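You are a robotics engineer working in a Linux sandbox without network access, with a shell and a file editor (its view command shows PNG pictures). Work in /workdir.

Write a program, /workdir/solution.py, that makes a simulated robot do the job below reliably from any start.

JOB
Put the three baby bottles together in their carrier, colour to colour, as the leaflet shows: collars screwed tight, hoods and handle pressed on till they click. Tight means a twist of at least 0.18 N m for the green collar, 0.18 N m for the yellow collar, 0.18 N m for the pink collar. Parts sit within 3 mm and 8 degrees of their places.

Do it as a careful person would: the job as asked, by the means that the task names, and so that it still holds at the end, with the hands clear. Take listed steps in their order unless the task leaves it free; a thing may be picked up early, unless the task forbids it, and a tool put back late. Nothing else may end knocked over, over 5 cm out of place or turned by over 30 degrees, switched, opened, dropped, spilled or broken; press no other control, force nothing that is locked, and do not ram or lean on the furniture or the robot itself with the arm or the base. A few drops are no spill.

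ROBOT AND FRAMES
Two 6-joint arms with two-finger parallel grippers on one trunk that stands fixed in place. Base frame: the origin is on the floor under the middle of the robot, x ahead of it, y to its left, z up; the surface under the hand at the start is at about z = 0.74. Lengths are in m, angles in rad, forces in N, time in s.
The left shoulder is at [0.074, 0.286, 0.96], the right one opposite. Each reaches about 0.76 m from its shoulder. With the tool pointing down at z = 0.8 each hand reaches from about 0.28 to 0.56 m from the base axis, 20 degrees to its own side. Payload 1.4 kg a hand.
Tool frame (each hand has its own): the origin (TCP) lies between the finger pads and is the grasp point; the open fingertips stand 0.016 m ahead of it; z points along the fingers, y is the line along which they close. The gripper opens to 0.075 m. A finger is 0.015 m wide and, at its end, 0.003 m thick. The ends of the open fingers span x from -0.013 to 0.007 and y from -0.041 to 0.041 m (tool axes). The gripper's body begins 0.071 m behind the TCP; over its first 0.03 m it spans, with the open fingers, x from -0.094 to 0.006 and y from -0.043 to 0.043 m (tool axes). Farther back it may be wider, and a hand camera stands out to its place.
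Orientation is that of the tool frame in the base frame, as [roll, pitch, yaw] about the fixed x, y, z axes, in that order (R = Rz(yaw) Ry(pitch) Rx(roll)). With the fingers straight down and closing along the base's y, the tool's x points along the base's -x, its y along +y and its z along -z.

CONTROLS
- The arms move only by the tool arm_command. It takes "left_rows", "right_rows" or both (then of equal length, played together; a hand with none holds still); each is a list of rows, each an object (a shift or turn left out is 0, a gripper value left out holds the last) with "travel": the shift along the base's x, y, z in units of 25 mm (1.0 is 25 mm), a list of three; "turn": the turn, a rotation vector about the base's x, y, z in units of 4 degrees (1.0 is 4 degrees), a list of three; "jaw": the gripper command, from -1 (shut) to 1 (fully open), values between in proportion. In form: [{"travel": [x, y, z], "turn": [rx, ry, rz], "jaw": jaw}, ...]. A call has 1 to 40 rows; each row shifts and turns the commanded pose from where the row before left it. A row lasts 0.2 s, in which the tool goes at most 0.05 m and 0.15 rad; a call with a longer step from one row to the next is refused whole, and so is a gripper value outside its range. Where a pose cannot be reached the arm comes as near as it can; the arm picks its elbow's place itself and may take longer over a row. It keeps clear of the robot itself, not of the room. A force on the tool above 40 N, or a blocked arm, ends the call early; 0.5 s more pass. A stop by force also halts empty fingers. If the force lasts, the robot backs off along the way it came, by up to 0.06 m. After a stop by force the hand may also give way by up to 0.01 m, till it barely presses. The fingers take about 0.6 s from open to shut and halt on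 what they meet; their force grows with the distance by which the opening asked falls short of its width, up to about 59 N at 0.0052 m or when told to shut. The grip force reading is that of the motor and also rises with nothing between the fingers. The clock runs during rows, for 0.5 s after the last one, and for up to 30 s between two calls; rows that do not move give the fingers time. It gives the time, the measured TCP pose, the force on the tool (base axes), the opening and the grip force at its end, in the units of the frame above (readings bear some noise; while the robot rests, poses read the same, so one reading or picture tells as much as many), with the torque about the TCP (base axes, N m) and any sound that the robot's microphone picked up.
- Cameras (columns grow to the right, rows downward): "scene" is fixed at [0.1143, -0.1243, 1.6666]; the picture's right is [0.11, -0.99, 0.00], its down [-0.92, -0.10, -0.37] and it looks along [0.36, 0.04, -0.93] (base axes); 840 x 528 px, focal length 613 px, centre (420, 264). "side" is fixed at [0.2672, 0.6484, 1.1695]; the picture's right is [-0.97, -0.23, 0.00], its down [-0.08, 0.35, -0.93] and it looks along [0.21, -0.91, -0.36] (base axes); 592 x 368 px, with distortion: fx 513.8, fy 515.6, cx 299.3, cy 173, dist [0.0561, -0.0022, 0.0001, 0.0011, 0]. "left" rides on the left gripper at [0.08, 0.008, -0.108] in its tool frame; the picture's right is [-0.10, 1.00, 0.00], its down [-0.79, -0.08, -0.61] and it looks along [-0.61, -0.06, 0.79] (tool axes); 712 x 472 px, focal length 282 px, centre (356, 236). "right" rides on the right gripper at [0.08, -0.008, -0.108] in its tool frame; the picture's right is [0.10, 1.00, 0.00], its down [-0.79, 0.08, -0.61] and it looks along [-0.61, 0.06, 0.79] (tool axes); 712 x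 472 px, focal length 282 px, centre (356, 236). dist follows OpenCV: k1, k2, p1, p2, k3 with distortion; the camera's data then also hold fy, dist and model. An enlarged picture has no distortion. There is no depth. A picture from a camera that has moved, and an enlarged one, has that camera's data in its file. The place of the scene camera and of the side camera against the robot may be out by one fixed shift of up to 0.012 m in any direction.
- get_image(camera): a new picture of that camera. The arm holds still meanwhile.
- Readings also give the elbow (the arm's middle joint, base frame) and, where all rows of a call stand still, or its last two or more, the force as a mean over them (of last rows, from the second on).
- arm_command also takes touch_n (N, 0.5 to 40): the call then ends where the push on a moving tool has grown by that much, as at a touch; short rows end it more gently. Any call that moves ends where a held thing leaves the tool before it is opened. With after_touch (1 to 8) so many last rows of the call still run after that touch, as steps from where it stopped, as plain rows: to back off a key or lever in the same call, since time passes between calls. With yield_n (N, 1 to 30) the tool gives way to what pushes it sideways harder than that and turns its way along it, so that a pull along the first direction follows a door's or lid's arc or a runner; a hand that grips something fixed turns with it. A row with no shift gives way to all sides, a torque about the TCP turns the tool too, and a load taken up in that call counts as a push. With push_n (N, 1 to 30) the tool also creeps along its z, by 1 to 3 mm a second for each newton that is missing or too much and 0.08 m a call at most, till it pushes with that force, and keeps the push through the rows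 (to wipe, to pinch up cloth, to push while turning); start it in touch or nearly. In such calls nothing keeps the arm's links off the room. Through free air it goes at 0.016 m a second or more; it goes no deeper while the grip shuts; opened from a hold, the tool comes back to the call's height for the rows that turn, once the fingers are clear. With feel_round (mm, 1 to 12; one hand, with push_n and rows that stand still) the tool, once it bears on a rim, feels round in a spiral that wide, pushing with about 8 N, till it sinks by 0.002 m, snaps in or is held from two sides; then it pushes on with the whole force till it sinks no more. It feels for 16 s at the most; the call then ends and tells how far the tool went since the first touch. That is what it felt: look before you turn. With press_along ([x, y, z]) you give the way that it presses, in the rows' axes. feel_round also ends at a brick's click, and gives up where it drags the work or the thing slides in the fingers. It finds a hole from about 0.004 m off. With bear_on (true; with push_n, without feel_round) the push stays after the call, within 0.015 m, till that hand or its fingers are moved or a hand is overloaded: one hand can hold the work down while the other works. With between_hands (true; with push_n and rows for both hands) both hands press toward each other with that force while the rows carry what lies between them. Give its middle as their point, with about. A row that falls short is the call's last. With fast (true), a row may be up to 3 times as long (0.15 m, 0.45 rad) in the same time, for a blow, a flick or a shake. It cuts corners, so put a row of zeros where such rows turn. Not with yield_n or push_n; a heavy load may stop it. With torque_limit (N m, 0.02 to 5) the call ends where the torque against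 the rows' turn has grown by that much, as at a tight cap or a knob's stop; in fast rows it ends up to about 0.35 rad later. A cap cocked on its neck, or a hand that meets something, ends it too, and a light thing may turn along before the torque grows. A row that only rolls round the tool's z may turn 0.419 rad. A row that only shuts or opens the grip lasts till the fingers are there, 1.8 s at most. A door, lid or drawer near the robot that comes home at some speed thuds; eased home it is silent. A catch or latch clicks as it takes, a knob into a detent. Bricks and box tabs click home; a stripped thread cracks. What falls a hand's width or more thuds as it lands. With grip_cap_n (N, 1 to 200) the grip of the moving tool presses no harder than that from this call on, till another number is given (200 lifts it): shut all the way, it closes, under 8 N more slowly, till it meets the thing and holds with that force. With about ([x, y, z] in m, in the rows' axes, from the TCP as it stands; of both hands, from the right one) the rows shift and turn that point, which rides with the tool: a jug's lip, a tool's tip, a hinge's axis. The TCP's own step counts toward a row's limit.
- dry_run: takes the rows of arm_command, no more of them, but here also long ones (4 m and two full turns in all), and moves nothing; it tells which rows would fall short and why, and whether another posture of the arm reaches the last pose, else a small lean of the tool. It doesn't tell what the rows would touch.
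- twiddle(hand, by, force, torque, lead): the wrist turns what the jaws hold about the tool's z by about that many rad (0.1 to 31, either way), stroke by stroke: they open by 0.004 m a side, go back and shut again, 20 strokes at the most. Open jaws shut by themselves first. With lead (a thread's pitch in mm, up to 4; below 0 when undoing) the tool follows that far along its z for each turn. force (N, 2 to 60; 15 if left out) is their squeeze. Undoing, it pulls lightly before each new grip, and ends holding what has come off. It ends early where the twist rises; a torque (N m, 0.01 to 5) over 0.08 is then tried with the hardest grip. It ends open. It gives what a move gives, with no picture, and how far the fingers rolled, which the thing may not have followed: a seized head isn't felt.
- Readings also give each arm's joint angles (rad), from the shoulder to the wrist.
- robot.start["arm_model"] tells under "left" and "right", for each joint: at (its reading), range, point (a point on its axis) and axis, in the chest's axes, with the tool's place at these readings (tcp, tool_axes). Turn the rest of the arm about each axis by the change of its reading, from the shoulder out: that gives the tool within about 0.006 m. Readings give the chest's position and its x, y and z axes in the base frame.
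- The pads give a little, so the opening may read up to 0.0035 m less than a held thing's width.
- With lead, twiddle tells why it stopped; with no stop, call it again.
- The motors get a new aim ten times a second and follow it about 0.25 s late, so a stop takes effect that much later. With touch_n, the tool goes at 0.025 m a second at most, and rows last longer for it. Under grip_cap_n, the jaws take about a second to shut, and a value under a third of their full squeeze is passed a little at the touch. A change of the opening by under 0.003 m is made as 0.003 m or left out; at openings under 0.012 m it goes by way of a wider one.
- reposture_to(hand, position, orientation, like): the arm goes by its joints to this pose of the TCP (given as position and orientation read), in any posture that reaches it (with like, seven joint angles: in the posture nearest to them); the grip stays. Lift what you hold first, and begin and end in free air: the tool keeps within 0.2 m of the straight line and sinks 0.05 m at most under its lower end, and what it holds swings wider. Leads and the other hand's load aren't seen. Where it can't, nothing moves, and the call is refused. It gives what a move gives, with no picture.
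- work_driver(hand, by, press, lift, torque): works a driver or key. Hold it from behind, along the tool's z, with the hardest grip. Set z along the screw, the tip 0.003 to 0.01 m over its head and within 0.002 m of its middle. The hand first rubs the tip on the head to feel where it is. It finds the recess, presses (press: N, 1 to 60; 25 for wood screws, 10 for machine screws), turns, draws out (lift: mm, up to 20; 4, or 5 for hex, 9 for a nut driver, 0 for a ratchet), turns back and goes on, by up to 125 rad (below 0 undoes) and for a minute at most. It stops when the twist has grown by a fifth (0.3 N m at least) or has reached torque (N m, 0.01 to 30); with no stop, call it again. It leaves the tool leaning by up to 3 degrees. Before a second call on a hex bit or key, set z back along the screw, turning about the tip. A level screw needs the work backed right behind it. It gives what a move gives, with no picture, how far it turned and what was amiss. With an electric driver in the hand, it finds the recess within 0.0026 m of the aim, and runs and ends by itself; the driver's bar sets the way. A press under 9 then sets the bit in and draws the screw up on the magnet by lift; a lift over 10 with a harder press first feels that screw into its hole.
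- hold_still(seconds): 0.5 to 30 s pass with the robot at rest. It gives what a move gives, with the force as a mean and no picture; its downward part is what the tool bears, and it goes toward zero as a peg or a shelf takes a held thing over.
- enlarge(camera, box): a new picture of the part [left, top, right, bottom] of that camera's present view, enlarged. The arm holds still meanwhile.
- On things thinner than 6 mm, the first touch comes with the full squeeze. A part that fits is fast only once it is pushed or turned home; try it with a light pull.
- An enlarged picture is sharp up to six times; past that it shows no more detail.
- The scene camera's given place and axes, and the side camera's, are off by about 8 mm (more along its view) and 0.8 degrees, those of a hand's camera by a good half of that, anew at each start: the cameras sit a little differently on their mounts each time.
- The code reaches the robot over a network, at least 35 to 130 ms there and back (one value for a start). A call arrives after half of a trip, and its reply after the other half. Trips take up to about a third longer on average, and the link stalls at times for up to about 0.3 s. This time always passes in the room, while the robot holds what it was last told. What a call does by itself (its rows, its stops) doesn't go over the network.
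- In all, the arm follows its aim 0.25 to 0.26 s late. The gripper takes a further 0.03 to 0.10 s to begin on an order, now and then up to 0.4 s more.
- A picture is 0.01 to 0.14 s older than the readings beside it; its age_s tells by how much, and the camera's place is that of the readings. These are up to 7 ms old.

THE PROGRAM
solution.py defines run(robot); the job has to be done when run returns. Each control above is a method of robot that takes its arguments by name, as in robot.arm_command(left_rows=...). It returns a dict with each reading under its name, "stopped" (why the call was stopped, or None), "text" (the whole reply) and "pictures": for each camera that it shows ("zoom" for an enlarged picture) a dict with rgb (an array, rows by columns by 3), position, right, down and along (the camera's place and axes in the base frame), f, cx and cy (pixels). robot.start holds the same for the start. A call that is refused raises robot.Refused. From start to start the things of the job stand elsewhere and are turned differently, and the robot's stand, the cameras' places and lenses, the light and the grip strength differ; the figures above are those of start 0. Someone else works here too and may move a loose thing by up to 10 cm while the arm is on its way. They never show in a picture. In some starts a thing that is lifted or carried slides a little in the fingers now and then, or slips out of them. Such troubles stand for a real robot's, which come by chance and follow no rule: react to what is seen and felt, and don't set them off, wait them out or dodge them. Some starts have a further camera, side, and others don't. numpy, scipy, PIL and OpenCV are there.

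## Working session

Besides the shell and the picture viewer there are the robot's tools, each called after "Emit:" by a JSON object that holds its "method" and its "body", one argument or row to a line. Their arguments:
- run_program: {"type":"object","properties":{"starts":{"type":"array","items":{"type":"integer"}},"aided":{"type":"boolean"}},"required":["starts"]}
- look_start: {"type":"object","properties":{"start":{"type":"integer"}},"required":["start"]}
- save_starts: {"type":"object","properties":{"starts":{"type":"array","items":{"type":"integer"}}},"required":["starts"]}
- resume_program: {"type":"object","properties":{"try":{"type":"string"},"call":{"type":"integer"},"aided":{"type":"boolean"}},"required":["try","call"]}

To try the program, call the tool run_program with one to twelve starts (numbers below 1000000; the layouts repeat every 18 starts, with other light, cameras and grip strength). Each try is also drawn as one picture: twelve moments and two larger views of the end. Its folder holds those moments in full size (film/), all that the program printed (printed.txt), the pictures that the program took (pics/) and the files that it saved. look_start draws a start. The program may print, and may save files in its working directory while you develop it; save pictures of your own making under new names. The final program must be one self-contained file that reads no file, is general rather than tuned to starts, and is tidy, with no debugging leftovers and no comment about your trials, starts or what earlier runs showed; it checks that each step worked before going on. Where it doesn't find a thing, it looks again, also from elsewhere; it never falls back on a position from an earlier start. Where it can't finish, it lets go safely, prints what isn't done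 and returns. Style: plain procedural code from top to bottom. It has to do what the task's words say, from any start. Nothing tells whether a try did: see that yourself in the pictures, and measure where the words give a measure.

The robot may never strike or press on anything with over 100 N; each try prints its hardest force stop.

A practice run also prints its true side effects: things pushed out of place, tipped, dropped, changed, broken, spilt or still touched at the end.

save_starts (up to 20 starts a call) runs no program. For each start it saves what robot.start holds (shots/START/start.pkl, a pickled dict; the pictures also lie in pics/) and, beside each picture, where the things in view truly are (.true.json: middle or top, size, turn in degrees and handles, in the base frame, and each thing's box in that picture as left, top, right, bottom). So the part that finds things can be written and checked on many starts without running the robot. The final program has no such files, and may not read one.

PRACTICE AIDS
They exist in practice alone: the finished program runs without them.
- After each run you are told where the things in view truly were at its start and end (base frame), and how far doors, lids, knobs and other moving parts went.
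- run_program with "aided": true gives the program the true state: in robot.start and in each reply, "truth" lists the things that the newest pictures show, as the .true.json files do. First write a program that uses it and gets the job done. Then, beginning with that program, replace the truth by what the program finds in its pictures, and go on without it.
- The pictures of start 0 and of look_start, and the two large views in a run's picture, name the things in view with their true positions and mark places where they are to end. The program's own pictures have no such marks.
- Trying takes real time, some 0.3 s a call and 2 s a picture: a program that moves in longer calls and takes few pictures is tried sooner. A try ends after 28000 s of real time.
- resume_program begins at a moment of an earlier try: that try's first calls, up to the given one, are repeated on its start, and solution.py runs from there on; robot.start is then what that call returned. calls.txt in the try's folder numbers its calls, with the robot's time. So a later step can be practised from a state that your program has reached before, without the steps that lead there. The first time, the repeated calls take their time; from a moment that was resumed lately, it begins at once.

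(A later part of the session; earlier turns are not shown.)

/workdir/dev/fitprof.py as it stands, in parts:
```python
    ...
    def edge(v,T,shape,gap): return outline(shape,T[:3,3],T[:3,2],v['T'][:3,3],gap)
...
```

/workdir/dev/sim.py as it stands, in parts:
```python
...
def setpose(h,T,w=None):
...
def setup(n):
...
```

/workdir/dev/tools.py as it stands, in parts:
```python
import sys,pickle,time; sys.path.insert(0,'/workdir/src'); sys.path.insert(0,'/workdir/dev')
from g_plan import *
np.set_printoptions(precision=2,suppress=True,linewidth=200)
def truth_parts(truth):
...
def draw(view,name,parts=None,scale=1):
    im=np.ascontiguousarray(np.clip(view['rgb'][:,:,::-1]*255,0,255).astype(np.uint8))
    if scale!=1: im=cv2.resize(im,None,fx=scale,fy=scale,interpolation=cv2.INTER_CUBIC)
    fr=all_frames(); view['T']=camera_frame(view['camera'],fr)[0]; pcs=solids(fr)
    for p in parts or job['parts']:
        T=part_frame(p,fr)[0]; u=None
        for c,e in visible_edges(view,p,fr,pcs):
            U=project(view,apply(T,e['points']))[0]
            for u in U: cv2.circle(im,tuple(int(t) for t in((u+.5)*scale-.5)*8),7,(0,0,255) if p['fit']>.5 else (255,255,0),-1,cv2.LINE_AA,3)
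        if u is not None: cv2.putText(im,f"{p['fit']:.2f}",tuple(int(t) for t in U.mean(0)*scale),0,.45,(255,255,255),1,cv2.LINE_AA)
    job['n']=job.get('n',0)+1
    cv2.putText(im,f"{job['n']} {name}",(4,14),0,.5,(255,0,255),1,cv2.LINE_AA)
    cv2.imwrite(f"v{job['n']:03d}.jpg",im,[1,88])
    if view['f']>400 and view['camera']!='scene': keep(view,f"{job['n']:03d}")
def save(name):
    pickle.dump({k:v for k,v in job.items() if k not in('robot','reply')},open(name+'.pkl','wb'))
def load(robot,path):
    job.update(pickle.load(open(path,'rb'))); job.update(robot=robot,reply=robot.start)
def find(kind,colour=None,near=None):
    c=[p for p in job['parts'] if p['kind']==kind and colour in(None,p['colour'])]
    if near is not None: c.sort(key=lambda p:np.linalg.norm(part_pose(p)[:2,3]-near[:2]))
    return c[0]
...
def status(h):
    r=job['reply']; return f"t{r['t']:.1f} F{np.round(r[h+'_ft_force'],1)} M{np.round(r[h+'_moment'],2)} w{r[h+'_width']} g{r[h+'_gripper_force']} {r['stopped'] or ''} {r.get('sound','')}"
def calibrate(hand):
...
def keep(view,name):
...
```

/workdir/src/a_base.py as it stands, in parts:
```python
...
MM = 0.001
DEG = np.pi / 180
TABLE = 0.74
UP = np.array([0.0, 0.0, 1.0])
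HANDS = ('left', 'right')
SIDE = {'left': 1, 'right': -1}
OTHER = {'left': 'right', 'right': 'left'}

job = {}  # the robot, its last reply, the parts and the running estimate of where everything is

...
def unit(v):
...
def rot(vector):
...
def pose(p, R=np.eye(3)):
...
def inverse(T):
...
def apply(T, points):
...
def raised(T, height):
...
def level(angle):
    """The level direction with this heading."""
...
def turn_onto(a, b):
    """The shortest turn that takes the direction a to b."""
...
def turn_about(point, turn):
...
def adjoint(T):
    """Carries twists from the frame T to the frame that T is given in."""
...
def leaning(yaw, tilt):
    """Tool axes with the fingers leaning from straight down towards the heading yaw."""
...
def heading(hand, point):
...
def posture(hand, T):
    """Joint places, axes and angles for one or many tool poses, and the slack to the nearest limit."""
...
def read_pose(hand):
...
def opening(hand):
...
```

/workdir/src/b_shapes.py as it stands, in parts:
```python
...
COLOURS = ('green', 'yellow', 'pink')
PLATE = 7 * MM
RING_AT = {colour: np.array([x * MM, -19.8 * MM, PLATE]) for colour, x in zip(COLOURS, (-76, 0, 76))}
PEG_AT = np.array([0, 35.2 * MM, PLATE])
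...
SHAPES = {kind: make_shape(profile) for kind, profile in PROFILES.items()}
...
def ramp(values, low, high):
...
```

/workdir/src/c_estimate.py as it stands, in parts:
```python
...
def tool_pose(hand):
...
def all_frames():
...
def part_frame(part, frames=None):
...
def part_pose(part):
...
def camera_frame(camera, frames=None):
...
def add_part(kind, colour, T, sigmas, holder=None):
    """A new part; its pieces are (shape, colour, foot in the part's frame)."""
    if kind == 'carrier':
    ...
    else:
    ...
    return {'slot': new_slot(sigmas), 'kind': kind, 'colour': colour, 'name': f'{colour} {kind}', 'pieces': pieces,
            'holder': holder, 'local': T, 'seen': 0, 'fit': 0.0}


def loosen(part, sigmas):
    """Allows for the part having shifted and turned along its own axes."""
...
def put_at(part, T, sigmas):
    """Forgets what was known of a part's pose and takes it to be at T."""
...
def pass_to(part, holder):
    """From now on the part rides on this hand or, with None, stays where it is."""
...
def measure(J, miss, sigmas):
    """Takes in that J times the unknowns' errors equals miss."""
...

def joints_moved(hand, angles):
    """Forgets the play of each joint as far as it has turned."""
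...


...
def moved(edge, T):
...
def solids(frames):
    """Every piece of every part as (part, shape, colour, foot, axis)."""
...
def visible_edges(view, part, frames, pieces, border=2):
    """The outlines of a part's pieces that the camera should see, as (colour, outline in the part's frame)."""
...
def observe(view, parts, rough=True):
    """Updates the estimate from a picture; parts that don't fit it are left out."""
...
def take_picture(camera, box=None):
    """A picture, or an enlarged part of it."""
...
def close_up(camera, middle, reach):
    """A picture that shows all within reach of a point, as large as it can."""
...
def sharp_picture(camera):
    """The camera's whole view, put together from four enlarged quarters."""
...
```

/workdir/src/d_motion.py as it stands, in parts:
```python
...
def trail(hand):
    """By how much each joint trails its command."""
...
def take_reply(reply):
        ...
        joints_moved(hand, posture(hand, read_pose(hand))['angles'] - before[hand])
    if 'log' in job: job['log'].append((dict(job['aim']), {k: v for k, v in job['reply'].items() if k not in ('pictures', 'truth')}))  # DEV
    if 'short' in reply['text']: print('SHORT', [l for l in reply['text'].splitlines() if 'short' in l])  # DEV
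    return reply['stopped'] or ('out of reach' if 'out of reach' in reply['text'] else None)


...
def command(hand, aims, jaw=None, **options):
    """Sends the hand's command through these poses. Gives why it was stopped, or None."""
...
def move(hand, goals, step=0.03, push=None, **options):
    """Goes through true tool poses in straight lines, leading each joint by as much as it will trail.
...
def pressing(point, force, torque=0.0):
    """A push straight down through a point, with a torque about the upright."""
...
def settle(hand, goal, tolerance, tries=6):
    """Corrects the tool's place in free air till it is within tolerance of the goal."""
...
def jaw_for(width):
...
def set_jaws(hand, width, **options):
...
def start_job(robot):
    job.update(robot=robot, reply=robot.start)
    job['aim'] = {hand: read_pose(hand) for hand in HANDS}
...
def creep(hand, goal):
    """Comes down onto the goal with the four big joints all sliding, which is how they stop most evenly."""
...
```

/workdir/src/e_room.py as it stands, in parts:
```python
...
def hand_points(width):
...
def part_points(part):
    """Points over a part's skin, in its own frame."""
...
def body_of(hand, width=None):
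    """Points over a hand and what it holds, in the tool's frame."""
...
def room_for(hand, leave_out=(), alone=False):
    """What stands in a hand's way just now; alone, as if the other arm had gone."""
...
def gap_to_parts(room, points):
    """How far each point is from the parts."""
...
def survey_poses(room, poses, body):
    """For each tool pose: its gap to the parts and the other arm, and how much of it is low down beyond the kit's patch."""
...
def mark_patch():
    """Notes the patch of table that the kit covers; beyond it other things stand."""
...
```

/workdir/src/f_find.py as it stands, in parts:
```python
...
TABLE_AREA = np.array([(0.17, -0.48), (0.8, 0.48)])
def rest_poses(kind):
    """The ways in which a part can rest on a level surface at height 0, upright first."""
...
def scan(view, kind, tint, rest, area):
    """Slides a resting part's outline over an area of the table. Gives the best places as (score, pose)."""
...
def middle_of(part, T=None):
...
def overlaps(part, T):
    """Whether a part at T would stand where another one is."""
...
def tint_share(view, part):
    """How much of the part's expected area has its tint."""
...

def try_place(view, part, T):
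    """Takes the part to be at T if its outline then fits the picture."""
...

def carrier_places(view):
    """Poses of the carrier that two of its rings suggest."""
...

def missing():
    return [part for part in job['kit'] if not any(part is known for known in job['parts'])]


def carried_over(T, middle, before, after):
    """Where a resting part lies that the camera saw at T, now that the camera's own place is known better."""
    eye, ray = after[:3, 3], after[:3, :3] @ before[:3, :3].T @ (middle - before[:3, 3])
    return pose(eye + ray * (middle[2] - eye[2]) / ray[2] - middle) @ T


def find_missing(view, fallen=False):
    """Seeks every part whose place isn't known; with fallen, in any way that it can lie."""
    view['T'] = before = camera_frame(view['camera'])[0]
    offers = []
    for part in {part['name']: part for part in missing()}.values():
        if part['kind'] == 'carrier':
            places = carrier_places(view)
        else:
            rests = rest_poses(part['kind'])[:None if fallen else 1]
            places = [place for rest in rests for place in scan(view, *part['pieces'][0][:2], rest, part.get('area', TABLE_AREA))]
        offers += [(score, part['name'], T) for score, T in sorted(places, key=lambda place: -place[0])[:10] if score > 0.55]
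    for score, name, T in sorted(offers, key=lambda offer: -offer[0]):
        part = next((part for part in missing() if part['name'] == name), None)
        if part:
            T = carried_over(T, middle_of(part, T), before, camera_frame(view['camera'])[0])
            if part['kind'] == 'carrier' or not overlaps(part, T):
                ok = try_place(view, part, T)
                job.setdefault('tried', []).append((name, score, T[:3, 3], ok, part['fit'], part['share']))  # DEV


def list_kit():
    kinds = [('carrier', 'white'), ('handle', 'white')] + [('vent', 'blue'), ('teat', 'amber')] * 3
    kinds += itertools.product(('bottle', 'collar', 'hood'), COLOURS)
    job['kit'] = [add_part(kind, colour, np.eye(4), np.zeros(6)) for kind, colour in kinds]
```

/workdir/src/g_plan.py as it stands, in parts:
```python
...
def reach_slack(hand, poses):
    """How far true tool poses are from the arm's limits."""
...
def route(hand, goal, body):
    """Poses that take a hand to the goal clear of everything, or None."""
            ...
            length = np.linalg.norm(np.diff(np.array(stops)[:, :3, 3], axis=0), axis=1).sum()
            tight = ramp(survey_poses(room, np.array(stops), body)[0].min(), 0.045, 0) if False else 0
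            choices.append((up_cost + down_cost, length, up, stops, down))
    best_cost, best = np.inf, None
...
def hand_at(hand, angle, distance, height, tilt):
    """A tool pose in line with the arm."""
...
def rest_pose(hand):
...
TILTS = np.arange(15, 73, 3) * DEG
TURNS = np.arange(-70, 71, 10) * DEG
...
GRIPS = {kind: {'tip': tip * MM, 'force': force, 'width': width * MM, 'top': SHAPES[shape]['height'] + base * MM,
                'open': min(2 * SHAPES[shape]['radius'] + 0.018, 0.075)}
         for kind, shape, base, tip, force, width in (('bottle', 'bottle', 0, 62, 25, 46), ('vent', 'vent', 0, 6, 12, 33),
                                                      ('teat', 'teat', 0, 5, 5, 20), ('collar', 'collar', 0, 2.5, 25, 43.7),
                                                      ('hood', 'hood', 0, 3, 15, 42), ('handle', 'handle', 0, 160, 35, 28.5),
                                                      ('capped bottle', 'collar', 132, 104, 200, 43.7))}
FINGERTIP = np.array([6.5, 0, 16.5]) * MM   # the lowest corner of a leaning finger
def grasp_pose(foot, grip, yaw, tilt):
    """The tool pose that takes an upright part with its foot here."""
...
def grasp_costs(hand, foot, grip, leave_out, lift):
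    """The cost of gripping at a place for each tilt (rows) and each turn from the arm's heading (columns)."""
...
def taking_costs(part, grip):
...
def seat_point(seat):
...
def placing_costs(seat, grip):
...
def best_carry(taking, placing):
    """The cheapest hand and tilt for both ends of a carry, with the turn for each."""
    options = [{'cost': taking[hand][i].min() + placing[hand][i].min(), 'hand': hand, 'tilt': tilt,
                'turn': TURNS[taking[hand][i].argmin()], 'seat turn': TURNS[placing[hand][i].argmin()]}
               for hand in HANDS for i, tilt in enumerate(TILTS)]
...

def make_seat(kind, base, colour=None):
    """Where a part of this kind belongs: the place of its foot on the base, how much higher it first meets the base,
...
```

```bash
cd /workdir; python3 - <<'E'
s=open('src/f_find.py').read()
s=s[:s.index("def try_place")]+'''def shows(part):
    """Whether the last picture bore the part out."""
    return part['fit'] > 0.5 and part['seen'] >= 12


def try_place(view, part, T):
    """Takes the part to be at T if its outline then fits the picture."""
    x, P, local = job['x'].copy(), job['P'].copy(), part['local']
    put_at(part, T, np.zeros(6))
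    upright = adjoint(pose(np.zeros(3), T[:3, :3].T))
    job['P'][part['slot'], part['slot']] = upright @ np.diag(np.square([0.04, 0.04, 0.0003, 0.003, 0.003, 0.2])) @ upright.T
    job['parts'].append(part)
    observe(view, [part], rough=False)
    if part['fit'] <= (0.6 if part['colour'] == 'white' else 0.7) or part['seen'] < 20 or tint_share(view, part) < 0.5:
        job['parts'].pop()
        job.update(x=x, P=P)
        part.update(local=local, fit=0.0)


'''+s[s.index("def carrier_places"):s.index("def missing")]+'''def missing():
    return [part for part in job['kit'] if part not in job['parts']]


def carried_over(T, middle, before, after):
    """Where a resting part lies that the camera saw at T, now that the camera's own place is known better."""
    eye, ray = after[:3, 3], after[:3, :3] @ before[:3, :3].T @ (middle - before[:3, 3])
    return pose(eye + ray * (middle[2] - eye[2]) / ray[2] - middle) @ T


def find(view, wanted, least=0.55, fallen=False, area=TABLE_AREA):
    """Seeks parts whose places aren't known; with fallen, in any way that they can lie."""
    view['T'] = before = camera_frame(view['camera'])[0]
    offers = []
    for part in {part['name']: part for part in wanted}.values():
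        if part['kind'] == 'carrier':
            places = carrier_places(view)
        else:
            rests = rest_poses(part['kind'])[:None if fallen else 1]
            places = [place for rest in rests for place in scan(view, *part['pieces'][0][:2], rest, area)]
        offers += [(score, part['name'], T) for score, T in sorted(places, key=lambda place: -place[0])[:10] if score > least]
    for score, name, T in sorted(offers, key=lambda offer: -offer[0]):
        part = next((part for part in wanted if part['name'] == name and part not in job['parts']), None)
        if part:
            T = carried_over(T, middle_of(part, T), before, camera_frame(view['camera'])[0])
            if part['kind'] == 'carrier' or not overlaps(part, T):
                try_place(view, part, T)
                dev('tried', name, score, T[:3, 3], part in job['parts'], quiet=True)  # DEV


def review(view):
    """Follows loose parts that aren't where the picture should show them. Gives those that have moved."""
    moved_parts = []
    for part in [part for part in job['parts'] if part['loose'] and not part['holder'] and part['seen'] >= 20 and part['fit'] < 0.4]:
        before = part_pose(part)[:3, 3]
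        job['parts'].remove(part)
        find(view, [part], 0.6, area=before[:2] + np.array([[-0.13], [0.13]]))
        if part not in job['parts']:
            job['parts'].append(part)
        elif np.linalg.norm(part_pose(part)[:3, 3] - before) > 0.004:
            dev('MOVED', part['name'], before, part_pose(part)[:3, 3], view=view)  # DEV
            moved_parts.append(part)
    return moved_parts


def look(camera, middle=None, reach=None):
    view = take_picture(camera) if middle is None else close_up(camera, middle, reach)
    observe(view, job['parts'])
    dev(view=view, quiet=True)  # DEV
    return view


def look_at(parts, cameras, middle, reach):
    """Looks with each camera in turn. True if each of the parts was made out."""
    shown = []
    for camera in cameras:
        look(camera, middle, reach)
        shown += [part for part in parts if shows(part)]
    return all(part in shown for part in parts)


def list_kit():
    kinds = [('carrier', 'white'), ('handle', 'white')] + [('vent', 'blue'), ('teat', 'amber')] * 3
    kinds += itertools.product(('bottle', 'collar', 'hood'), COLOURS)
    job['kit'] = [add_part(kind, colour, np.eye(4), np.zeros(6)) for kind, colour in kinds]
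    job['patch'] = np.array([[0.0, 0.0, 1.0]])


def the(kind, colour=None):
    return next(part for part in job['kit'] if part['kind'] == kind and colour in (None, part['colour']))
'''
open('src/f_find.py','w').write(s)
s=open('src/c_estimate.py').read()
s=s.replace("'holder': holder, 'local': T, 'seen': 0, 'fit': 0.0}","'holder': holder, 'local': T, 'loose': True, 'seen': 0, 'fit': 0.0}")
s=s.replace('''def joints_moved(''','''def stands_at(part, height):
    """Takes in that a part stands upright with its foot at this height."""
    T, J = part_frame(part)
    measure((adjoint(pose(-T[:3, 3])) @ J)[2:5], np.r_[height - T[2, 3], np.cross(T[:3, 2], UP)[:2]], [0.2 * MM, 0.002, 0.002])


def joints_moved(''')
open('src/c_estimate.py','w').write(s)
s=open('src/a_base.py').read()
s=s.replace("job = {}  #","def dev(*a, **k): return job['dev'](*a, **k) if 'dev' in job else None  # DEV\njob = {}  #")
open('src/a_base.py','w').write(s)
s=open('src/d_motion.py').read()
s=s.replace(s[s.index("    if 'log' in job"):s.index("    return reply['stopped']")],"""    job['clicks'] += str(reply.get('heard', '')).count('click')
    if reply['stopped'] or 'heard' in reply or 'short' in reply['text']: dev('REPLY', reply['stopped'], reply.get('heard'), [l[:150] for l in reply['text'].splitlines() if 'short' in l])  # DEV
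""").replace("job.update(robot=robot, reply=robot.start)","job.update(robot=robot, reply=robot.start, clicks=0)")
open('src/d_motion.py','w').write(s)
s=open('src/g_plan.py').read()
s=s.replace("            tight = ramp(survey_poses(room, np.array(stops), body)[0].min(), 0.045, 0) if False else 0\n","")
s=s.replace('''def make_seat(''','''def longest_stroke(collar, bottle):
    """The hand, tilt and two turns between which a collar on its bottle can be twisted farthest."""
    options = []
    for hand in HANDS:
        costs = grasp_costs(hand, part_pose(collar)[:3, 3], GRIPS['collar'], [collar, bottle], 0.04)
        for i, first, last in itertools.product(range(len(TILTS)), range(len(TURNS)), range(len(TURNS))):
            if 0 < first - last <= 9:
                options.append({'cost': costs[i, last:first + 1].max() - 3 * (TURNS[first] - TURNS[last]), 'hand': hand,
                                'tilt': TILTS[i], 'turn': TURNS[first], 'span': TURNS[first] - TURNS[last]})
    return min(options, key=lambda option: option['cost'])


def best_lookout(hand, parts, middle):
    """A pose from which an idle hand's camera sees the parts well, and from the side of the working hand's."""
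    poses = []
    for turn, tilt, distance in itertools.product(np.arange(-45, 46, 15) * DEG, (3 * DEG, 18 * DEG, 33 * DEG), (0.13, 0.19, 0.27)):
        R = leaning(heading(hand, middle) + turn, tilt)
        poses.append(pose(middle - distance * R @ job['mount'][hand]['T'][:3, 2], R))
    poses = np.array(poses)
    poses = poses[reach_slack(hand, poses) > 0.01]
    frames, mount = all_frames(), job['mount'][hand]
    pieces, ahead = solids(frames), unit((middle - camera_frame(OTHER[hand])[0][:3, 3]) * [1, 1, 0])
    options = []
    for T, gap, exposed in zip(poses, *survey_poses(room_for(hand), poses, hand_points(0.075))):
        if gap > 0.02:
            view = dict(mount, T=T @ mount['T'], rgb=np.zeros(tuple(mount['size'][::-1]) + (0,)))
            ray = middle - view['T'][:3, 3]
            counts = [sum(len(edge['points']) for _, edge in visible_edges(view, part, dict(frames, **{hand: (T, frames[hand][1])}), pieces))
                      for part in parts]
            aside = np.linalg.norm(np.cross(unit(ray), ahead))
            options.append((np.log(np.add(counts, 2)).mean() + aside + 10 * gap - 20 * exposed, T))
    return [T for _, T in sorted(options, key=lambda option: -option[0])[:3]]


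def make_seat(''')
open('src/g_plan.py','w').write(s)
E
cat > src/h_hands.py <<'E'
from g_plan import *
# ---------------------------------------------------------------- taking, carrying and letting go

def travel(hand, goal, width=None):
    """Takes a hand to the goal by a clear route. True if it got there."""
    way = route(hand, goal, body_of(hand, max(width or 0, opening(hand))))
    dev('travel', hand, goal[:3, 3], job.get('route'), None if way is None else len(way), quiet=way is not None)  # DEV
    return way is not None and not move(hand, way, 0.04, jaw=None if width is None else jaw_for(width))


def rest(hand):
    """Takes a hand out of the way."""
    if np.linalg.norm((tool_pose(hand) - rest_pose(hand))[:3, 3]) > 0.04 and not travel(hand, rest_pose(hand), 0.075):
        lift(hand, 0.04)
        if not travel(hand, rest_pose(hand), 0.075):
            raise RuntimeError(f'the {hand} hand finds no way back')


def lift(hand, height):
    return move(hand, [raised(tool_pose(hand), height)], 0.01)


def watch(hand, parts, middle):
    """Brings an idle hand's camera to bear on the parts."""
    return any(travel(hand, T, 0.075) for T in best_lookout(hand, parts, middle))


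def holds(hand, grip):
    return opening(hand) > 0.6 * grip['width'] and job['reply'][hand + '_gripper_force'] > 1


def forget(part):
    """The part isn't where it was thought to be."""
    dev('FORGET', part['name'], part_pose(part)[:3, 3])  # DEV
    pass_to(part, None)
    job['parts'].remove(part)


def reach_round(part, grip, carry):
    """Brings the open fingers round a part. False if that has to be planned anew."""
    hand, before = carry['hand'], part_pose(part)[:3, 3]
    yaw = heading(hand, before) + carry['turn']

    def goal(height):
        return raised(grasp_pose(part_pose(part)[:3, 3], grip, yaw, carry['tilt']), height)

    rest(OTHER[hand])
    if not travel(hand, goal(grip['top'] - grip['tip'] + 0.025), grip['open']) or review(look(hand)):
        return False
    if not shows(part) and not look_at([part], [hand], middle_of(part), 0.03 + grip['top'] / 2):
        watch(OTHER[hand], [part], middle_of(part))
        if not look_at([part], [OTHER[hand]], middle_of(part), 0.03 + grip['top'] / 2):
            forget(part)
            return False
    if move(hand, [goal(grip['top'] - grip['tip'] + 0.012), goal(0.006)], 0.01):
        return False
    look(hand, part_pose(part)[:3, 3] + grip['tip'] * UP, 0.06)
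    settle(hand, goal(0), 0.0015, 3)
    dev('at', part['name'], hand, 'tilt %.0f turn %.0f' % (carry['tilt'] / DEG, carry['turn'] / DEG), 'miss', (goal(0) - tool_pose(hand))[:3, 3] * 1e3, '%.2f' % part['fit'])  # DEV
    return True


def see_held(part, cameras):
    """Finds how a part sits in the fingers, however it may have slid. False if it isn't there."""
    for slide in (0.001, 0.004, 0.01):
        loosen(part, [slide] * 3 + [20 * slide] * 2 + [0])
        if look_at([part], cameras, middle_of(part), 0.025 + 0.6 * SHAPES[part['kind']]['height']):
            return True
    return False


def take(part, grip, carry):
    """Picks a part up. True if it is then in the fingers."""
    hand = carry['hand']
    if not reach_round(part, grip, carry):
        return False
    set_jaws(hand, 0, grip_cap_n=grip['force'])
    loosen(part, [0.0015, 0.0015, 0.0003, 0.02, 0.02, 0])
    pass_to(part, hand)
    if abs(opening(hand) - grip['width']) < 0.005 and not lift(hand, 0.03) and holds(hand, grip) and see_held(part, [hand]):
        dev('held', (inverse(tool_pose(hand)) @ part_pose(part))[:3, 3] * 1e3, part_pose(part)[:2, 2] / DEG, opening(hand), '%.2f' % part['fit'])  # DEV
        return True
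    dev('NOT HELD', opening(hand), job['reply'][hand + '_gripper_force'], part['fit'])  # DEV
    give_up(part, grip)
    return False


def let_go(part, grip):
    hand = part['holder']
    pass_to(part, None)
    set_jaws(hand, min(opening(hand) + 0.014, grip['open']))


def give_up(part, grip):
    """Leaves a part that isn't properly held, low over where it is, to be found again."""
    hand = part['holder']
    if holds(hand, grip):
        points = apply(part_pose(part), part_points(part))
        drop = min(points[:, 2].min() - TABLE, gap_to_parts(room_for(hand), points).min())
        lift(hand, -np.clip(drop - 0.002, 0, 0.03))
    let_go(part, grip)
    lift(hand, 0.04)
    forget(part)


def hold_pose(part, foot, yaw):
    """The tool pose that stands a held part upright with its foot here."""
    local = inverse(tool_pose(part['holder'])) @ part_pose(part)
    R = leaning(yaw, np.arctan2(-local[0, 2], -local[2, 2]))
    R = turn_onto(R @ local[:3, 2], UP) @ R
    return pose(foot - R @ local[:3, 3], R)


def off_seat(part, seat):
    """How far a part is beside its seat, how far above it, and how much it leans."""
    T = part_pose(part)
    miss = T[:3, 3] - seat_point(seat)
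    return np.linalg.norm(miss[:2]), miss[2], np.arccos(min(T[2, 2], 1))


def look_at_seat(part, seat, reach):
    """Looks at a part and its base from two sides."""
    middle = part_pose(part)[:3, 3] + 0.005 * UP
    return look_at([part, seat['base']], HANDS, middle, reach)


def bring_over(part, grip, seat, yaw):
    """Carries a held part to just over its seat, and has the other hand watch. False if the part is lost on the way."""
    hand = part['holder']
    for _ in range(3):
        arrived = travel(hand, hold_pose(part, seat_point(seat) + (seat['clears'] + 0.018) * UP, yaw))
        if not holds(hand, grip):
            return False
        if arrived:
            watch(OTHER[hand], [part, seat['base']], seat_point(seat) + seat['meets'] * UP)
            loosen(seat['base'], [0.001, 0.001, 0, 0, 0, 0.01 * (seat['base']['kind'] == 'carrier')])
            loosen(part, [0.001] * 3 + [0.02, 0.02, 0])
            if look_at_seat(part, seat, 0.09):
                return True
        dev('NOT OVER', arrived)  # DEV
        if not see_held(part, [hand]):
            return False
    return False


def line_up(part, grip, seat, yaw, tolerance):
    """Brings a held part right over its seat, all but touching. True when it is there."""
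    hand = part['holder']
    for attempt in range(14):
        creep(hand, hold_pose(part, seat_point(seat) + (seat['meets'] + seat['gap']) * UP, yaw))
        if not holds(hand, grip):
            return False
        loosen(part, [0.0002] * 3 + [0.004, 0.004, 0])
        seen = look_at_seat(part, seat, seat['sight'])
        aside, above, lean = off_seat(part, seat)
        dev('  off', (part_pose(part)[:3, 3] - seat_point(seat) - seat['meets'] * UP) * 1e3, '%.1f' % (lean / DEG), seen, '%.2f %.2f' % (part['fit'], seat['base']['fit']))  # DEV
        if seen and aside < tolerance * (1 + attempt / 14) and above - seat['meets'] < seat['gap'] + 0.0015 and lean < 3 * DEG:
            return True
        if not seen and not see_held(part, HANDS):
            return False
    return False


def drop_on(part, grip, seat, yaw):
    """Lets a light part fall the last bit onto its seat. True if it then sits there."""
    hand = part['holder']
    if not line_up(part, grip, seat, yaw, 0.0006):
        return False
    let_go(part, grip)
    put_at(part, pose(seat_point(seat) + 0.001 * UP), [0.0015, 0.0015, 0.003, 0.05, 0.05, 0])
    seen = look_at_seat(part, seat, seat['sight'])
    aside, above, lean = off_seat(part, seat)
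    dev('dropped', part['name'], seen, '%.1f %.1f %.1f' % (aside * 1e3, above * 1e3, lean / DEG), '%.2f' % part['fit'], truth=part)  # DEV
    return seen and aside < 0.002 and abs(above) < 0.0025 and lean < 6 * DEG


def lower_into(part, grip, seat, yaw):
    """Lowers a held part into or onto its seat. True if it went all but home."""
    hand = part['holder']
    for _ in range(4):
        if not line_up(part, grip, seat, yaw, 0.001):
            return False
        move(hand, [hold_pose(part, seat_point(seat) + seat['stops'] * UP, yaw)], 0.004)
        above = off_seat(part, seat)[1] - seat['stops']
        dev('lowered', '%.1f' % (above * 1e3), job['reply'][hand + '_ft_force'])  # DEV
        if above < 0.005 and holds(hand, grip):
            return True
        lift(hand, 0.008)
        loosen(part, [0.001] * 3 + [0.02, 0.02, 0])
        loosen(seat['base'], [0.001, 0.001, 0, 0, 0, 0.01])
        look_at_seat(part, seat, 0.09)
    return False
E
cat > src/i_steps.py <<'E'
from h_hands import *
# ---------------------------------------------------------------- finding the kit

OVERVIEWS = ((-12, 0.3), (-45, 0.36))   # heading outwards in degrees, and distance from the arm's base


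def overview_pose(hand, outwards, distance):
    return hand_at(hand, outwards * DEG * SIDE[hand], distance, 1.0, 12 * DEG)


def see_fingers(hand):
    """Learns from the fingers' outline how the hand's camera sits."""
    observe(close_up(hand, tool_pose(hand)[:3, 3], 0.06), [add_part('fingers', 'black', np.eye(4), np.zeros(6), hand)])


def survey():
    """Finds the kit, and ties both arms' estimates to it."""
    list_kit()
    for hand in HANDS:
        rest(hand)
    find(sharp_picture('scene'), missing(), 0.7)
    for hand in HANDS:
        for outwards, distance in OVERVIEWS:
            travel(hand, overview_pose(hand, outwards, distance), 0.075)
            see_fingers(hand)
            find(look(hand), missing(), 0.7)
        rest(hand)
    search(False)
    mark_patch()


def search(fallen):
    """Looks for whatever is missing, from one place after another."""
    for camera, place in [('scene', None)] + list(itertools.product(HANDS, OVERVIEWS + ((10, 0.3), (-25, 0.48), (-65, 0.3)))):
        if not missing():
            return
        for hand in HANDS:
            if hand != camera:
                rest(hand)
        if place is None or travel(camera, overview_pose(camera, *place), 0.075):
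            view = sharp_picture(camera)
            observe(view, job['parts'])
            review(view)
            find(view, missing(), fallen=fallen)
            dev('searched', camera, [part['name'] for part in missing()], view=view)  # DEV
    if missing():
        raise RuntimeError('not found: ' + ', '.join(part['name'] for part in missing()))


# ---------------------------------------------------------------- the joints

def join(part, bottle, height):
    """From now on the part is a piece of the bottle."""
    bottle['pieces'].append(part['pieces'][0][:2] + (height * UP,))
    job['parts'].remove(part)
    job['kit'].remove(part)


def stand_in_ring(bottle, grip, seat, yaw):
    hand = bottle['holder']
    if not lower_into(bottle, grip, seat, yaw):
        return False
    let_go(bottle, grip)
    put_at(bottle, pose(seat_point(seat)), [0.0015, 0.0015, 0.0005, 0.01, 0.01, 0])
    loosen(seat['base'], [0.001, 0.001, 0, 0, 0, 0.01])
    seen = look_at([bottle], HANDS, middle_of(bottle), 0.09)
    aside, above, lean = off_seat(bottle, seat)
    dev('stood', bottle['name'], seen, '%.1f %.1f %.1f' % (aside * 1e3, above * 1e3, lean / DEG), truth=bottle)  # DEV
    lift(hand, grip['top'] - grip['tip'] + 0.012)
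    if not seen or aside > 0.004 or lean > 3 * DEG:
        return False
    stands_at(bottle, TABLE + PLATE)
    bottle['loose'] = False
    return True


def press_till_click(hand, point):
    """Presses down through a point, harder and harder, till something clicks."""
    T, clicks = tool_pose(hand), job['clicks']
    for force in (5, 10, 15, 20, 25, 30):
        stopped = move(hand, [T], push=pressing(point, force))
        dev('  press', force, job['reply'][hand + '_ft_force'], (tool_pose(hand) - T)[:3, 3] * 1e3, quiet=True)  # DEV
        if stopped or job['clicks'] > clicks:
            break
    move(hand, [tool_pose(hand)])
    return job['clicks'] > clicks


def press_hood(hood, bottle, hand):
    """Presses a hood that rests on its collar home with the shut fingertips."""
    R = tool_pose(hand)[:3, :3]

    def goal(height):
        return pose(part_pose(hood)[:3, 3] + (HOOD_TOP + height) * UP - R @ FINGERTIP, R)

    lift(hand, HOOD_TOP + 0.012)
    move(hand, [goal(0.015)], jaw=-1, grip_cap_n=15)
    for _ in range(3):
        look_at([hood], HANDS, goal(0)[:3, 3], 0.06)
        creep(hand, goal(0.001))
        move(hand, [goal(-0.001)], 0.002)
        clicked = press_till_click(hand, apply(tool_pose(hand), FINGERTIP))
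        move(hand, [goal(0.02)], 0.01)
        loosen(hood, [0.001, 0.001, 0.001, 0.02, 0.02, 0])
        loosen(bottle, [0.001, 0.001, 0, 0, 0, 0])
        if clicked:
            return True
    return False


def twist_on(collar, bottle):
    """Starts a collar on its thread by strokes about the upright, bearing down so that the bottle stays."""
    stroke, grip = longest_stroke(collar, bottle), GRIPS['collar']
    if not np.isfinite(stroke['cost']):
        raise RuntimeError(f"no room to turn the {collar['name']}")
    hand, yaw = stroke['hand'], heading(stroke['hand'], part_pose(collar)[:3, 3]) + stroke['turn']
    angles = -np.arange(5 * DEG, stroke['span'] + DEG, 5 * DEG)
    dev('strokes', stroke)  # DEV
    if not reach_round(collar, grip, stroke):
        return False
    for remaining in range(int(np.ceil(START_TURN / stroke['span'])))[::-1]:
        set_jaws(hand, 0, grip_cap_n=30)
        T, foot = tool_pose(hand), part_pose(collar)[:3, 3]
        if abs(opening(hand) - grip['width']) < 0.003:
            move(hand, [T] + [raised(turn_about(foot, angle * UP) @ T, angle * PITCH / (2 * np.pi)) for angle in angles], push=pressing(foot, 12))
            move(hand, [tool_pose(hand)])
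        set_jaws(hand, grip['open'])
        loosen(collar, [0.001, 0.001, 0.0007, 0.01, 0.01, 0])
        loosen(bottle, [0.001, 0.001, 0, 0, 0, 0])
        loosen(the('carrier'), [0.0005, 0.0005, 0, 0, 0, 0.005])
        if remaining:
            move(hand, [grasp_pose(foot + 0.002 * UP, grip, yaw + angle, stroke['tilt']) for angle in np.r_[angles[::-2], 0]])
        look(hand, foot, 0.06)
        dev('stroke', (inverse(part_pose(bottle)) @ part_pose(collar))[:3, 3] * 1e3, '%.2f' % collar['fit'], truth=collar)  # DEV
        if remaining:
            settle(hand, grasp_pose(part_pose(collar)[:3, 3], grip, yaw, stroke['tilt']), 0.0015, 3)
    lift(hand, 0.06)
    return True


def station(bottle):
    """A tool pose that holds the bottle out level, well over the table, its foot towards the other hand."""
    hand = bottle['holder']
    local = inverse(part_pose(bottle)) @ tool_pose(hand)
    options = []
    for x, y, z, bearing, slope in itertools.product((0.32, 0.38), (0.0, -0.06), (1.1, 1.16, 1.22), (60, 75), (0, 12, 24)):
        axis = np.cos(slope * DEG) * level(bearing * DEG * SIDE[hand]) + np.sin(slope * DEG) * UP
        feet = np.array([pose([x, y * SIDE[hand], z], turn_onto(UP, axis) @ rot(UP * roll)) for roll in np.arange(0, 360, 15) * DEG])
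        own = posture(hand, feet @ local)['slack']
        other = min(posture(OTHER[hand], feet @ pose(UP * depth))['slack'].max() for depth in (0.012, -0.08))
        options.append((min(own.max(), other) - 0.1 * z, feet[own.argmax()] @ local))
    return max(options, key=lambda option: option[0])[1]


def roll(hand, angle, step, **options):
    aim, count = job['aim'][hand], int(np.ceil(abs(angle) / step))
    return command(hand, [aim @ pose(np.zeros(3), rot(UP * angle * (i + 1) / count)) for i in range(count)], **options)


def wrist_roll(hand):
    return posture(hand, read_pose(hand))['angles'][5]


def twist_felt(hand, axis):
    return np.array(job['reply'][hand + '_moment']) @ axis


def screw_tight(bottle, grip):
    """One hand holds the collar while the other turns the bottle by its foot till both feel the twist."""
    hand, turner = bottle['holder'], OTHER[bottle['holder']]
    rest(turner)
    if not travel(hand, station(bottle)) or not holds(hand, grip) or not see_held(bottle, [hand]):
        return False
    spin = min(np.arange(0, 360, 5) * DEG, key=lambda spin: abs(posture(turner, part_pose(bottle) @ pose(np.zeros(3), rot(UP * spin)))['angles'][5]))

    def goal(back, turn):
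        T = part_pose(bottle) @ pose((0.012 - back) * UP, rot(UP * spin))
        return T @ pose(np.zeros(3), rot(UP * (turn - posture(turner, T)['angles'][5])))

    tight = False
    if travel(turner, goal(0.09, -ROLL_LIMIT), 0.075):
        look_at([bottle], HANDS, middle_of(bottle), 0.1)
        move(turner, [goal(0.04, -ROLL_LIMIT)], 0.01)
        for _ in range(8):
            if not holds(hand, grip) or not see_held(bottle, [hand]):
                break
            settle(turner, goal(0, -ROLL_LIMIT), 0.002, 3)
            look(turner, part_pose(bottle)[:3, 3], 0.06)
            settle(turner, goal(0, -ROLL_LIMIT), 0.0015, 3)
            tight = turn_bottle(hand, turner, part_pose(bottle)[:3, 2])
            set_jaws(turner, 0.075)
            if tight:
                break
            roll(turner, -ROLL_LIMIT - wrist_roll(turner), 0.13)
        move(turner, [goal(0.09, wrist_roll(turner))], 0.015)
    rest(turner)
    return tight


def turn_bottle(hand, turner, axis):
    """One stroke of the turning hand. True if the collar came up tight in it."""
    idle = twist_felt(hand, axis)
    set_jaws(turner, 0, grip_cap_n=45)
    dev('grip', opening(turner), '%.2f %.2f' % (idle, twist_felt(hand, axis)), job['reply'][hand + '_ft_force'], job['reply'][turner + '_ft_force'])  # DEV
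    while opening(turner) > 0.04 and wrist_roll(turner) < ROLL_LIMIT - 0.2:
        stopped = roll(turner, ROLL_LIMIT - wrist_roll(turner), 0.05, torque_limit=0.2)
        dev('rolled', '%.2f' % wrist_roll(turner), '%.2f %.2f' % (twist_felt(hand, axis) - idle, -twist_felt(turner, axis)), stopped)  # DEV
        for _ in range(16 if stopped else 0):
            roll(turner, 0.02, 0.02)
            held, turning = twist_felt(hand, axis) - idle, -twist_felt(turner, axis)
            dev('  twist %.2f %.2f lag %.3f' % (held, turning, trail(turner)[5]))  # DEV
            if (held > 0.28 and turning > 0.5) or turning > 0.75:
                roll(turner, -0.15, 0.05)
                return held > 0.2
    return False


# ---------------------------------------------------------------- the job

HOOD_TOP = 45 * MM
PITCH = 3 * MM
START_TURN = 240 * DEG
COLLAR_HOME = 101.5 * MM
ROLL_LIMIT = 1.75


def fit_collar(collar, bottle):
    """Screws a collar that rests on its bottle tight."""
    grip, seat = GRIPS['capped bottle'], make_seat('bottle', the('carrier'), bottle['colour'])
    if not twist_on(collar, bottle):
        raise RuntimeError('twist')
    dev(checkpoint='twisted')  # DEV
    join(collar, bottle, (inverse(part_pose(bottle)) @ part_pose(collar))[2, 3])
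    finish_collar(bottle)


def finish_collar(bottle):
    grip, seat = GRIPS['capped bottle'], make_seat('bottle', the('carrier'), bottle['colour'])
    costs = taking_costs(bottle, grip)
    carry = best_carry(costs, costs)
    if not take(bottle, dict(grip, tip=bottle['pieces'][-1][2][2] + 0.0025), carry):
        raise RuntimeError('take')
    tight = screw_tight(bottle, grip)
    dev('tight', tight, truth=bottle)  # DEV
    yaw = heading(carry['hand'], seat_point(seat)) + carry['turn']
    sunk = bottle['pieces'][-1][2][2] - COLLAR_HOME
    bottle['pieces'][-1] = bottle['pieces'][-1][:2] + (COLLAR_HOME * UP,)
    if not (see_held(bottle, [carry['hand']]) and bring_over(bottle, grip, seat, yaw) and stand_in_ring(bottle, grip, seat, yaw)):
        raise RuntimeError('put back')


def fit(part, seat, carry):
    """Takes a part to its seat and makes its joint."""
    grip, hand, kind = GRIPS[part['kind']], carry['hand'], part['kind']
    yaw = heading(hand, seat_point(seat)) + carry['seat turn']
    if not take(part, grip, carry):
        return
    if not bring_over(part, grip, seat, yaw):
        raise RuntimeError('over')
    dev(checkpoint='over')  # DEV
    if kind == 'bottle':
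        if not stand_in_ring(part, grip, seat, yaw):
            raise RuntimeError('ring')
    elif kind == 'handle':
        if not lower_into(part, grip, seat, yaw):
            raise RuntimeError('peg')
        set_jaws(hand, 0, grip_cap_n=200)
        clicked = press_till_click(hand, seat_point(seat))
        let_go(part, grip)
        lift(hand, 0.04)
        dev('handle', clicked, truth=part)  # DEV
        part['loose'] = False
    else:
        if not drop_on(part, grip, seat, yaw):
            raise RuntimeError('drop')
        if kind == 'hood':
            if not press_hood(part, seat['base'], hand):
                raise RuntimeError('hood')
        else:
            lift(hand, seat['clears'] + 0.025)
        if kind == 'collar':
            fit_collar(part, seat['base'])
        else:
            join(part, seat['base'], seat['at'][2])


def open_seats(kind):
    """The seats that still wait for a part of this kind, by colour."""
    if kind == 'handle':
        return {'white': make_seat(kind, the('carrier'))} if the(kind)['loose'] else {}
    bottles = {colour: the('bottle', colour) for colour in COLOURS}
    if kind == 'bottle':
        return {colour: make_seat(kind, the('carrier'), colour) for colour, bottle in bottles.items() if bottle['loose']}
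    return {colour: make_seat(kind, bottle) for colour, bottle in bottles.items() if kind not in [piece[0] for piece in bottle['pieces']]}


def do_step(kind):
    """Fits all parts of a kind, the easiest first."""
    for _ in range(15):
        search(True)
        seats = open_seats(kind)
        if not seats:
            return
        parts = [part for part in job['parts'] if part['kind'] == kind and part['loose']]
        taking = [taking_costs(part, GRIPS[kind]) for part in parts]
        placing = {colour: placing_costs(seat, GRIPS[kind]) for colour, seat in seats.items()}
        pairings = [[(best_carry(costs, placing[colour]), part, seats[colour]) for part, costs, colour in zip(parts, taking, order)]
                    for order in itertools.permutations(seats) if all(part['colour'] == colour or part['colour'] not in COLOURS for part, colour in zip(parts, order))]
        pairing = min(pairings, key=lambda pairs: sum(min(pair[0]['cost'], 20) for pair in pairs))
        carry, part, seat = min(pairing, key=lambda pair: pair[0]['cost'])
        dev('== next', part['name'], part_pose(part)[:2, 3], carry['hand'], '%.1f' % carry['cost'], checkpoint=kind)  # DEV
        if not np.isfinite(carry['cost']):
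            raise RuntimeError('no carry')
        fit(part, seat, carry)
    raise RuntimeError(f'the {kind}s are not all fitted')


def run(robot):
    start_job(robot)
    survey()
    for kind in ('bottle', 'vent', 'teat', 'collar', 'hood', 'handle'):
        do_step(kind)
    for hand in HANDS:
        rest(hand)
E
python3 - <<'E'
s=open('/workdir/src/g_plan.py').read()
s=s[:s.index("def make_seat(")]+'''# For each kind of part, in mm: how far above its seat it first meets its base, passes over it, and should be able to go;
# the gap at which it is lined up, where its lowering stops, and how much of the joint a close look takes in
SEATS = {'bottle': (20, 20, 60, 4, 1, 65), 'handle': (18, 18, 180, 3, 4, 80), 'vent': (11, 11, 50, 1.8, 0, 45),
         'teat': (4, 4, 45, 1.8, 0, 45), 'collar': (9.1, 42, 70, 1.8, 0, 50), 'hood': (7.5, 38, 70, 1.8, 0, 55)}
ON_BOTTLE = {'vent': 101 * MM, 'teat': 114 * MM, 'collar': 108 * MM, 'hood': 112 * MM}


def make_seat(kind, base, colour=None):
    """Where a part of this kind belongs on its base."""
    at = ON_BOTTLE[kind] * UP if kind in ON_BOTTLE else RING_AT.get(colour, PEG_AT)
    return dict(zip(('meets', 'clears', 'lift', 'gap', 'stops', 'sight'), np.array(SEATS[kind]) * MM), base=base, at=at)
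'''
open('/workdir/src/g_plan.py','w').write(s)
s=open('/workdir/dev/tools.py').read()
s=s.replace("from g_plan import *","from i_steps import *").replace("def find(kind","def get_part(kind")
open('/workdir/dev/tools.py','w').write(s)
s=open('/workdir/dev/sim.py').read()
open('/workdir/dev/sim.py','w').write(s.replace("find(","get_part(").replace("from g_plan import *\n",""))
E
cat > dev/hooks.py <<'E'
from tools import *
import tools,traceback,os
class Counting:
    def __init__(s,r,n=0): s.r=r; s.n=n; s.start=r.start; s.Refused=r.Refused; s.truth=None; s.spent={}
    def __getattr__(s,k):
        def f(**a):
            s.n+=1; t=time.time(); r=getattr(s.r,k)(**a); c=s.spent.setdefault(k,[0,0]); c[0]+=1; c[1]+=time.time()-t
            if r.get('truth'): s.truth=r['truth']
            return r
        return f
def fmt(a):
    if isinstance(a,(list,tuple)) and a and isinstance(a[0],float): a=np.array(a)
    if isinstance(a,np.ndarray): return np.array2string(a,precision=3 if abs(a).max()<1.3 and a.size==3 or a.size==2 and abs(a).max()<.8 else 1,suppress_small=True)
    if isinstance(a,float): return '%.2f'%a
    if isinstance(a,dict): return ' '.join(f'{k}={fmt(v)}' for k,v in a.items())
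    return str(a)
def install(robot,n=0,pictures=True):
    R=Counting(robot,n); log=open('log.txt','w'); T0=time.time()
    def hook(*a,view=None,quiet=False,truth=None,checkpoint=None):
        s=' '.join(fmt(x) for x in a)
        if view is not None:
            if pictures or not quiet: draw(view,f'c{R.n} '+s[:60])
            s+=f" [v{job.get('n')} {view['camera']} "+' '.join(f"{p['kind'][:2]}{p['fit']:.2f}/{p['seen']}" for p in job['parts'] if p['seen'] and (view['f']>400 and view['camera']!='scene' or p['fit']<.5))+']'
        if truth is not None and R.truth:
            tp=[t for t in truth_parts(R.truth) if t[0]==truth['kind'] and t[1]==truth['colour']]
            if tp:
                t=min(tp,key=lambda t:np.linalg.norm(t[2][:3,3]-part_pose(truth)[:3,3]))[3]; s+=f" TRUE {t['centre'][:2]} z{t['foot_top_z'][0]} y{t['yaw']} t{t['tilt']}"
        if checkpoint:
            d={k:v for k,v in job.items() if k not in('robot','dev','reply')}; d['last']={k:v for k,v in job['reply'].items() if k not in('pictures','truth')}
            pickle.dump(d,open(f'c{R.n}.pkl','wb')); s+=f' <{checkpoint} c{R.n}>'
        print(f"{time.time()-T0:.0f}s c{R.n} t{job['reply']['t']:.0f}",s,file=log,flush=True)
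        if a and isinstance(a[0],str) and a[0].split()[0].isupper() and a[0]!='REPLY': print(f'c{R.n}',s[:200])
    job['dev']=hook
    return R,log,T0
def restore(R,path):
    d=pickle.load(open(path,'rb')); job.update(d); job.update(robot=R,reply=d['last'])
def guarded(f,robot,path=None,pictures=True):
    R,log,T0=install(robot,int(os.path.basename(path)[1:-4]) if path else 0,pictures)
    if path: restore(R,path)
    try: f(R)
    except Exception: s=traceback.format_exc(); print(s[-500:]); print(s,file=log)
    print('real %.0fs'%(time.time()-T0),'calls',R.n,{k:(c[0],round(c[1])) for k,c in R.spent.items()},'cpu %.0f'%time.process_time()); log.close()
E
python3 - <<'E'
s=open('/workdir/dev/tools.py').read()
s=s.replace("    if view['f']>400 and view['camera']!='scene': keep(view,f\"{job['n']:03d}\")\n","")
open('/workdir/dev/tools.py','w').write(s)
E
cat > solution.py <<'E'
import sys; sys.path.insert(0,'/workdir/dev')
import hooks, i_steps
def run(robot): hooks.guarded(i_steps.run,robot)
E
cd dev; cat > t_route.py <<'E'
from sim import *
for n in (0,3,14):
    setup(n); job['kit']=list(job['parts']); car=the('carrier')
    for c in COLOURS:
        p=the('bottle',c); g=GRIPS['bottle']; s=make_seat('bottle',car,c); o=best_carry(taking_costs(p,g),placing_costs(s,g)); h=o['hand']
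        f=part_pose(p)[:3,3]; G=grasp_pose(f,g,heading(h,f)+o['turn'],o['tilt']); t=time.time()
        w=route(h,raised(G,.075),body_of(h)); print(n,c,h,job['route'],len(w),'%.2f'%(time.time()-t),end=' | ')
        setpose(h,G,.046); pass_to(p,h); setpose(h,raised(G,.03)); yaw=heading(h,seat_point(s))+o['seat turn']; t=time.time()
        B=hold_pose(p,seat_point(s)+UP*.038,yaw); w=route(h,B,body_of(h)); print(job['route'],len(w),'%.2f zmax %.2f'%(time.time()-t,w[:,2,3].max()),end=' | ')
        setpose(h,B); t=time.time(); L=best_lookout(OTHER[h],[p,car],seat_point(s)+UP*.02); print('%.2f'%(time.time()-t),[T[:3,3] for T in L[:1]],end=' | ')
        t=time.time(); S=station(p); print(S[:3,3],posture(h,S)['angles'],'%.2f'%(time.time()-t))
        put_at(p,pose(seat_point(s)),np.zeros(6)); setpose(h,rest_pose(h),.075)
E
python3 t_route.py
```

```text
0 green right (4, np.float64(0.764509121204571)) 41 0.16 | (8, np.float64(0.20964921682158888)) 20 0.23 zmax 0.89 | 0.15 [array([0.35, 0.12, 0.92])] | [ 0.35 -0.01  1.17] [0.38 0.08 1.56 0.74 0.95 1.41] 0.11
0 yellow right (4, np.float64(0.753113546599311)) 45 0.16 | (61, np.float64(0.6638682535914913)) 23 0.32 zmax 0.92 | 0.24 [array([0.33, 0.01, 0.92])] | [ 0.35 -0.01  1.17] [0.38 0.05 1.62 0.64 0.95 1.42] 0.11
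0 pink right (30, np.float64(1.1121812837909266)) 49 0.26 | (105, np.float64(1.3703659247650242)) 59 0.42 zmax 0.99 | 0.12 [array([ 0.38, -0.01,  0.92])] | [ 0.41 -0.07  1.24] [ 0.24 -0.13  1.67  0.27  0.71  1.27] 0.10
3 green left (2, np.float64(0.4836782364541649)) 26 0.14 | (9, np.float64(0.22790336223606023)) 24 0.23 zmax 0.89 | 0.10 [array([ 0.55, -0.05,  0.83])] | [0.34 0.08 1.11] [-0.19 -0.01  1.83  0.9  -1.03 -1.46] 0.11
3 yellow right (4, np.float64(0.7316752121337406)) 42 0.17 | (8, np.float64(0.3657498288382169)) 22 0.24 zmax 0.89 | 0.21 [array([0.47, 0.17, 0.83])] | [ 0.35 -0.01  1.17] [0.39 0.05 1.56 0.74 0.89 1.44] 0.11
3 pink left (9, np.float64(0.7053588348558879)) 34 0.17 | (103, np.float64(2.15950933397453)) 24 0.36 zmax 0.96 | 0.10 [array([ 0.55, -0.24,  0.92])] | [0.41 0.07 1.17] [-0.21  0.04  1.57  0.66 -0.83 -1.33] 0.11
14 green left (2, np.float64(0.4798882253977105)) 27 0.16 | (9, np.float64(0.2537066945120965)) 12 0.25 zmax 0.89 | 0.12 [array([ 0.43, -0.06,  0.83])] | [0.34 0.08 1.11] [-0.19 -0.01  1.85  0.88 -1.03 -1.46] 0.11
14 yellow right (10, np.float64(0.9481483776290263)) 54 0.18 | (61, np.float64(1.4398517503767425)) 30 0.31 zmax 0.96 | 0.19 [array([0.28, 0.18, 0.92])] | [ 0.35 -0.07  1.17] [ 0.23 -0.06  1.63  0.85  0.9   1.29] 0.11
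14 pink right (9, np.float64(0.8315943128583634)) 57 0.18 | (44, np.float64(0.5686696588555954)) 27 0.30 zmax 0.96 | 0.22 [array([0.3 , 0.12, 0.92])] | [ 0.33 -0.08  1.24] [ 0.25 -0.23  1.6   0.7   0.83  1.26] 0.11
```

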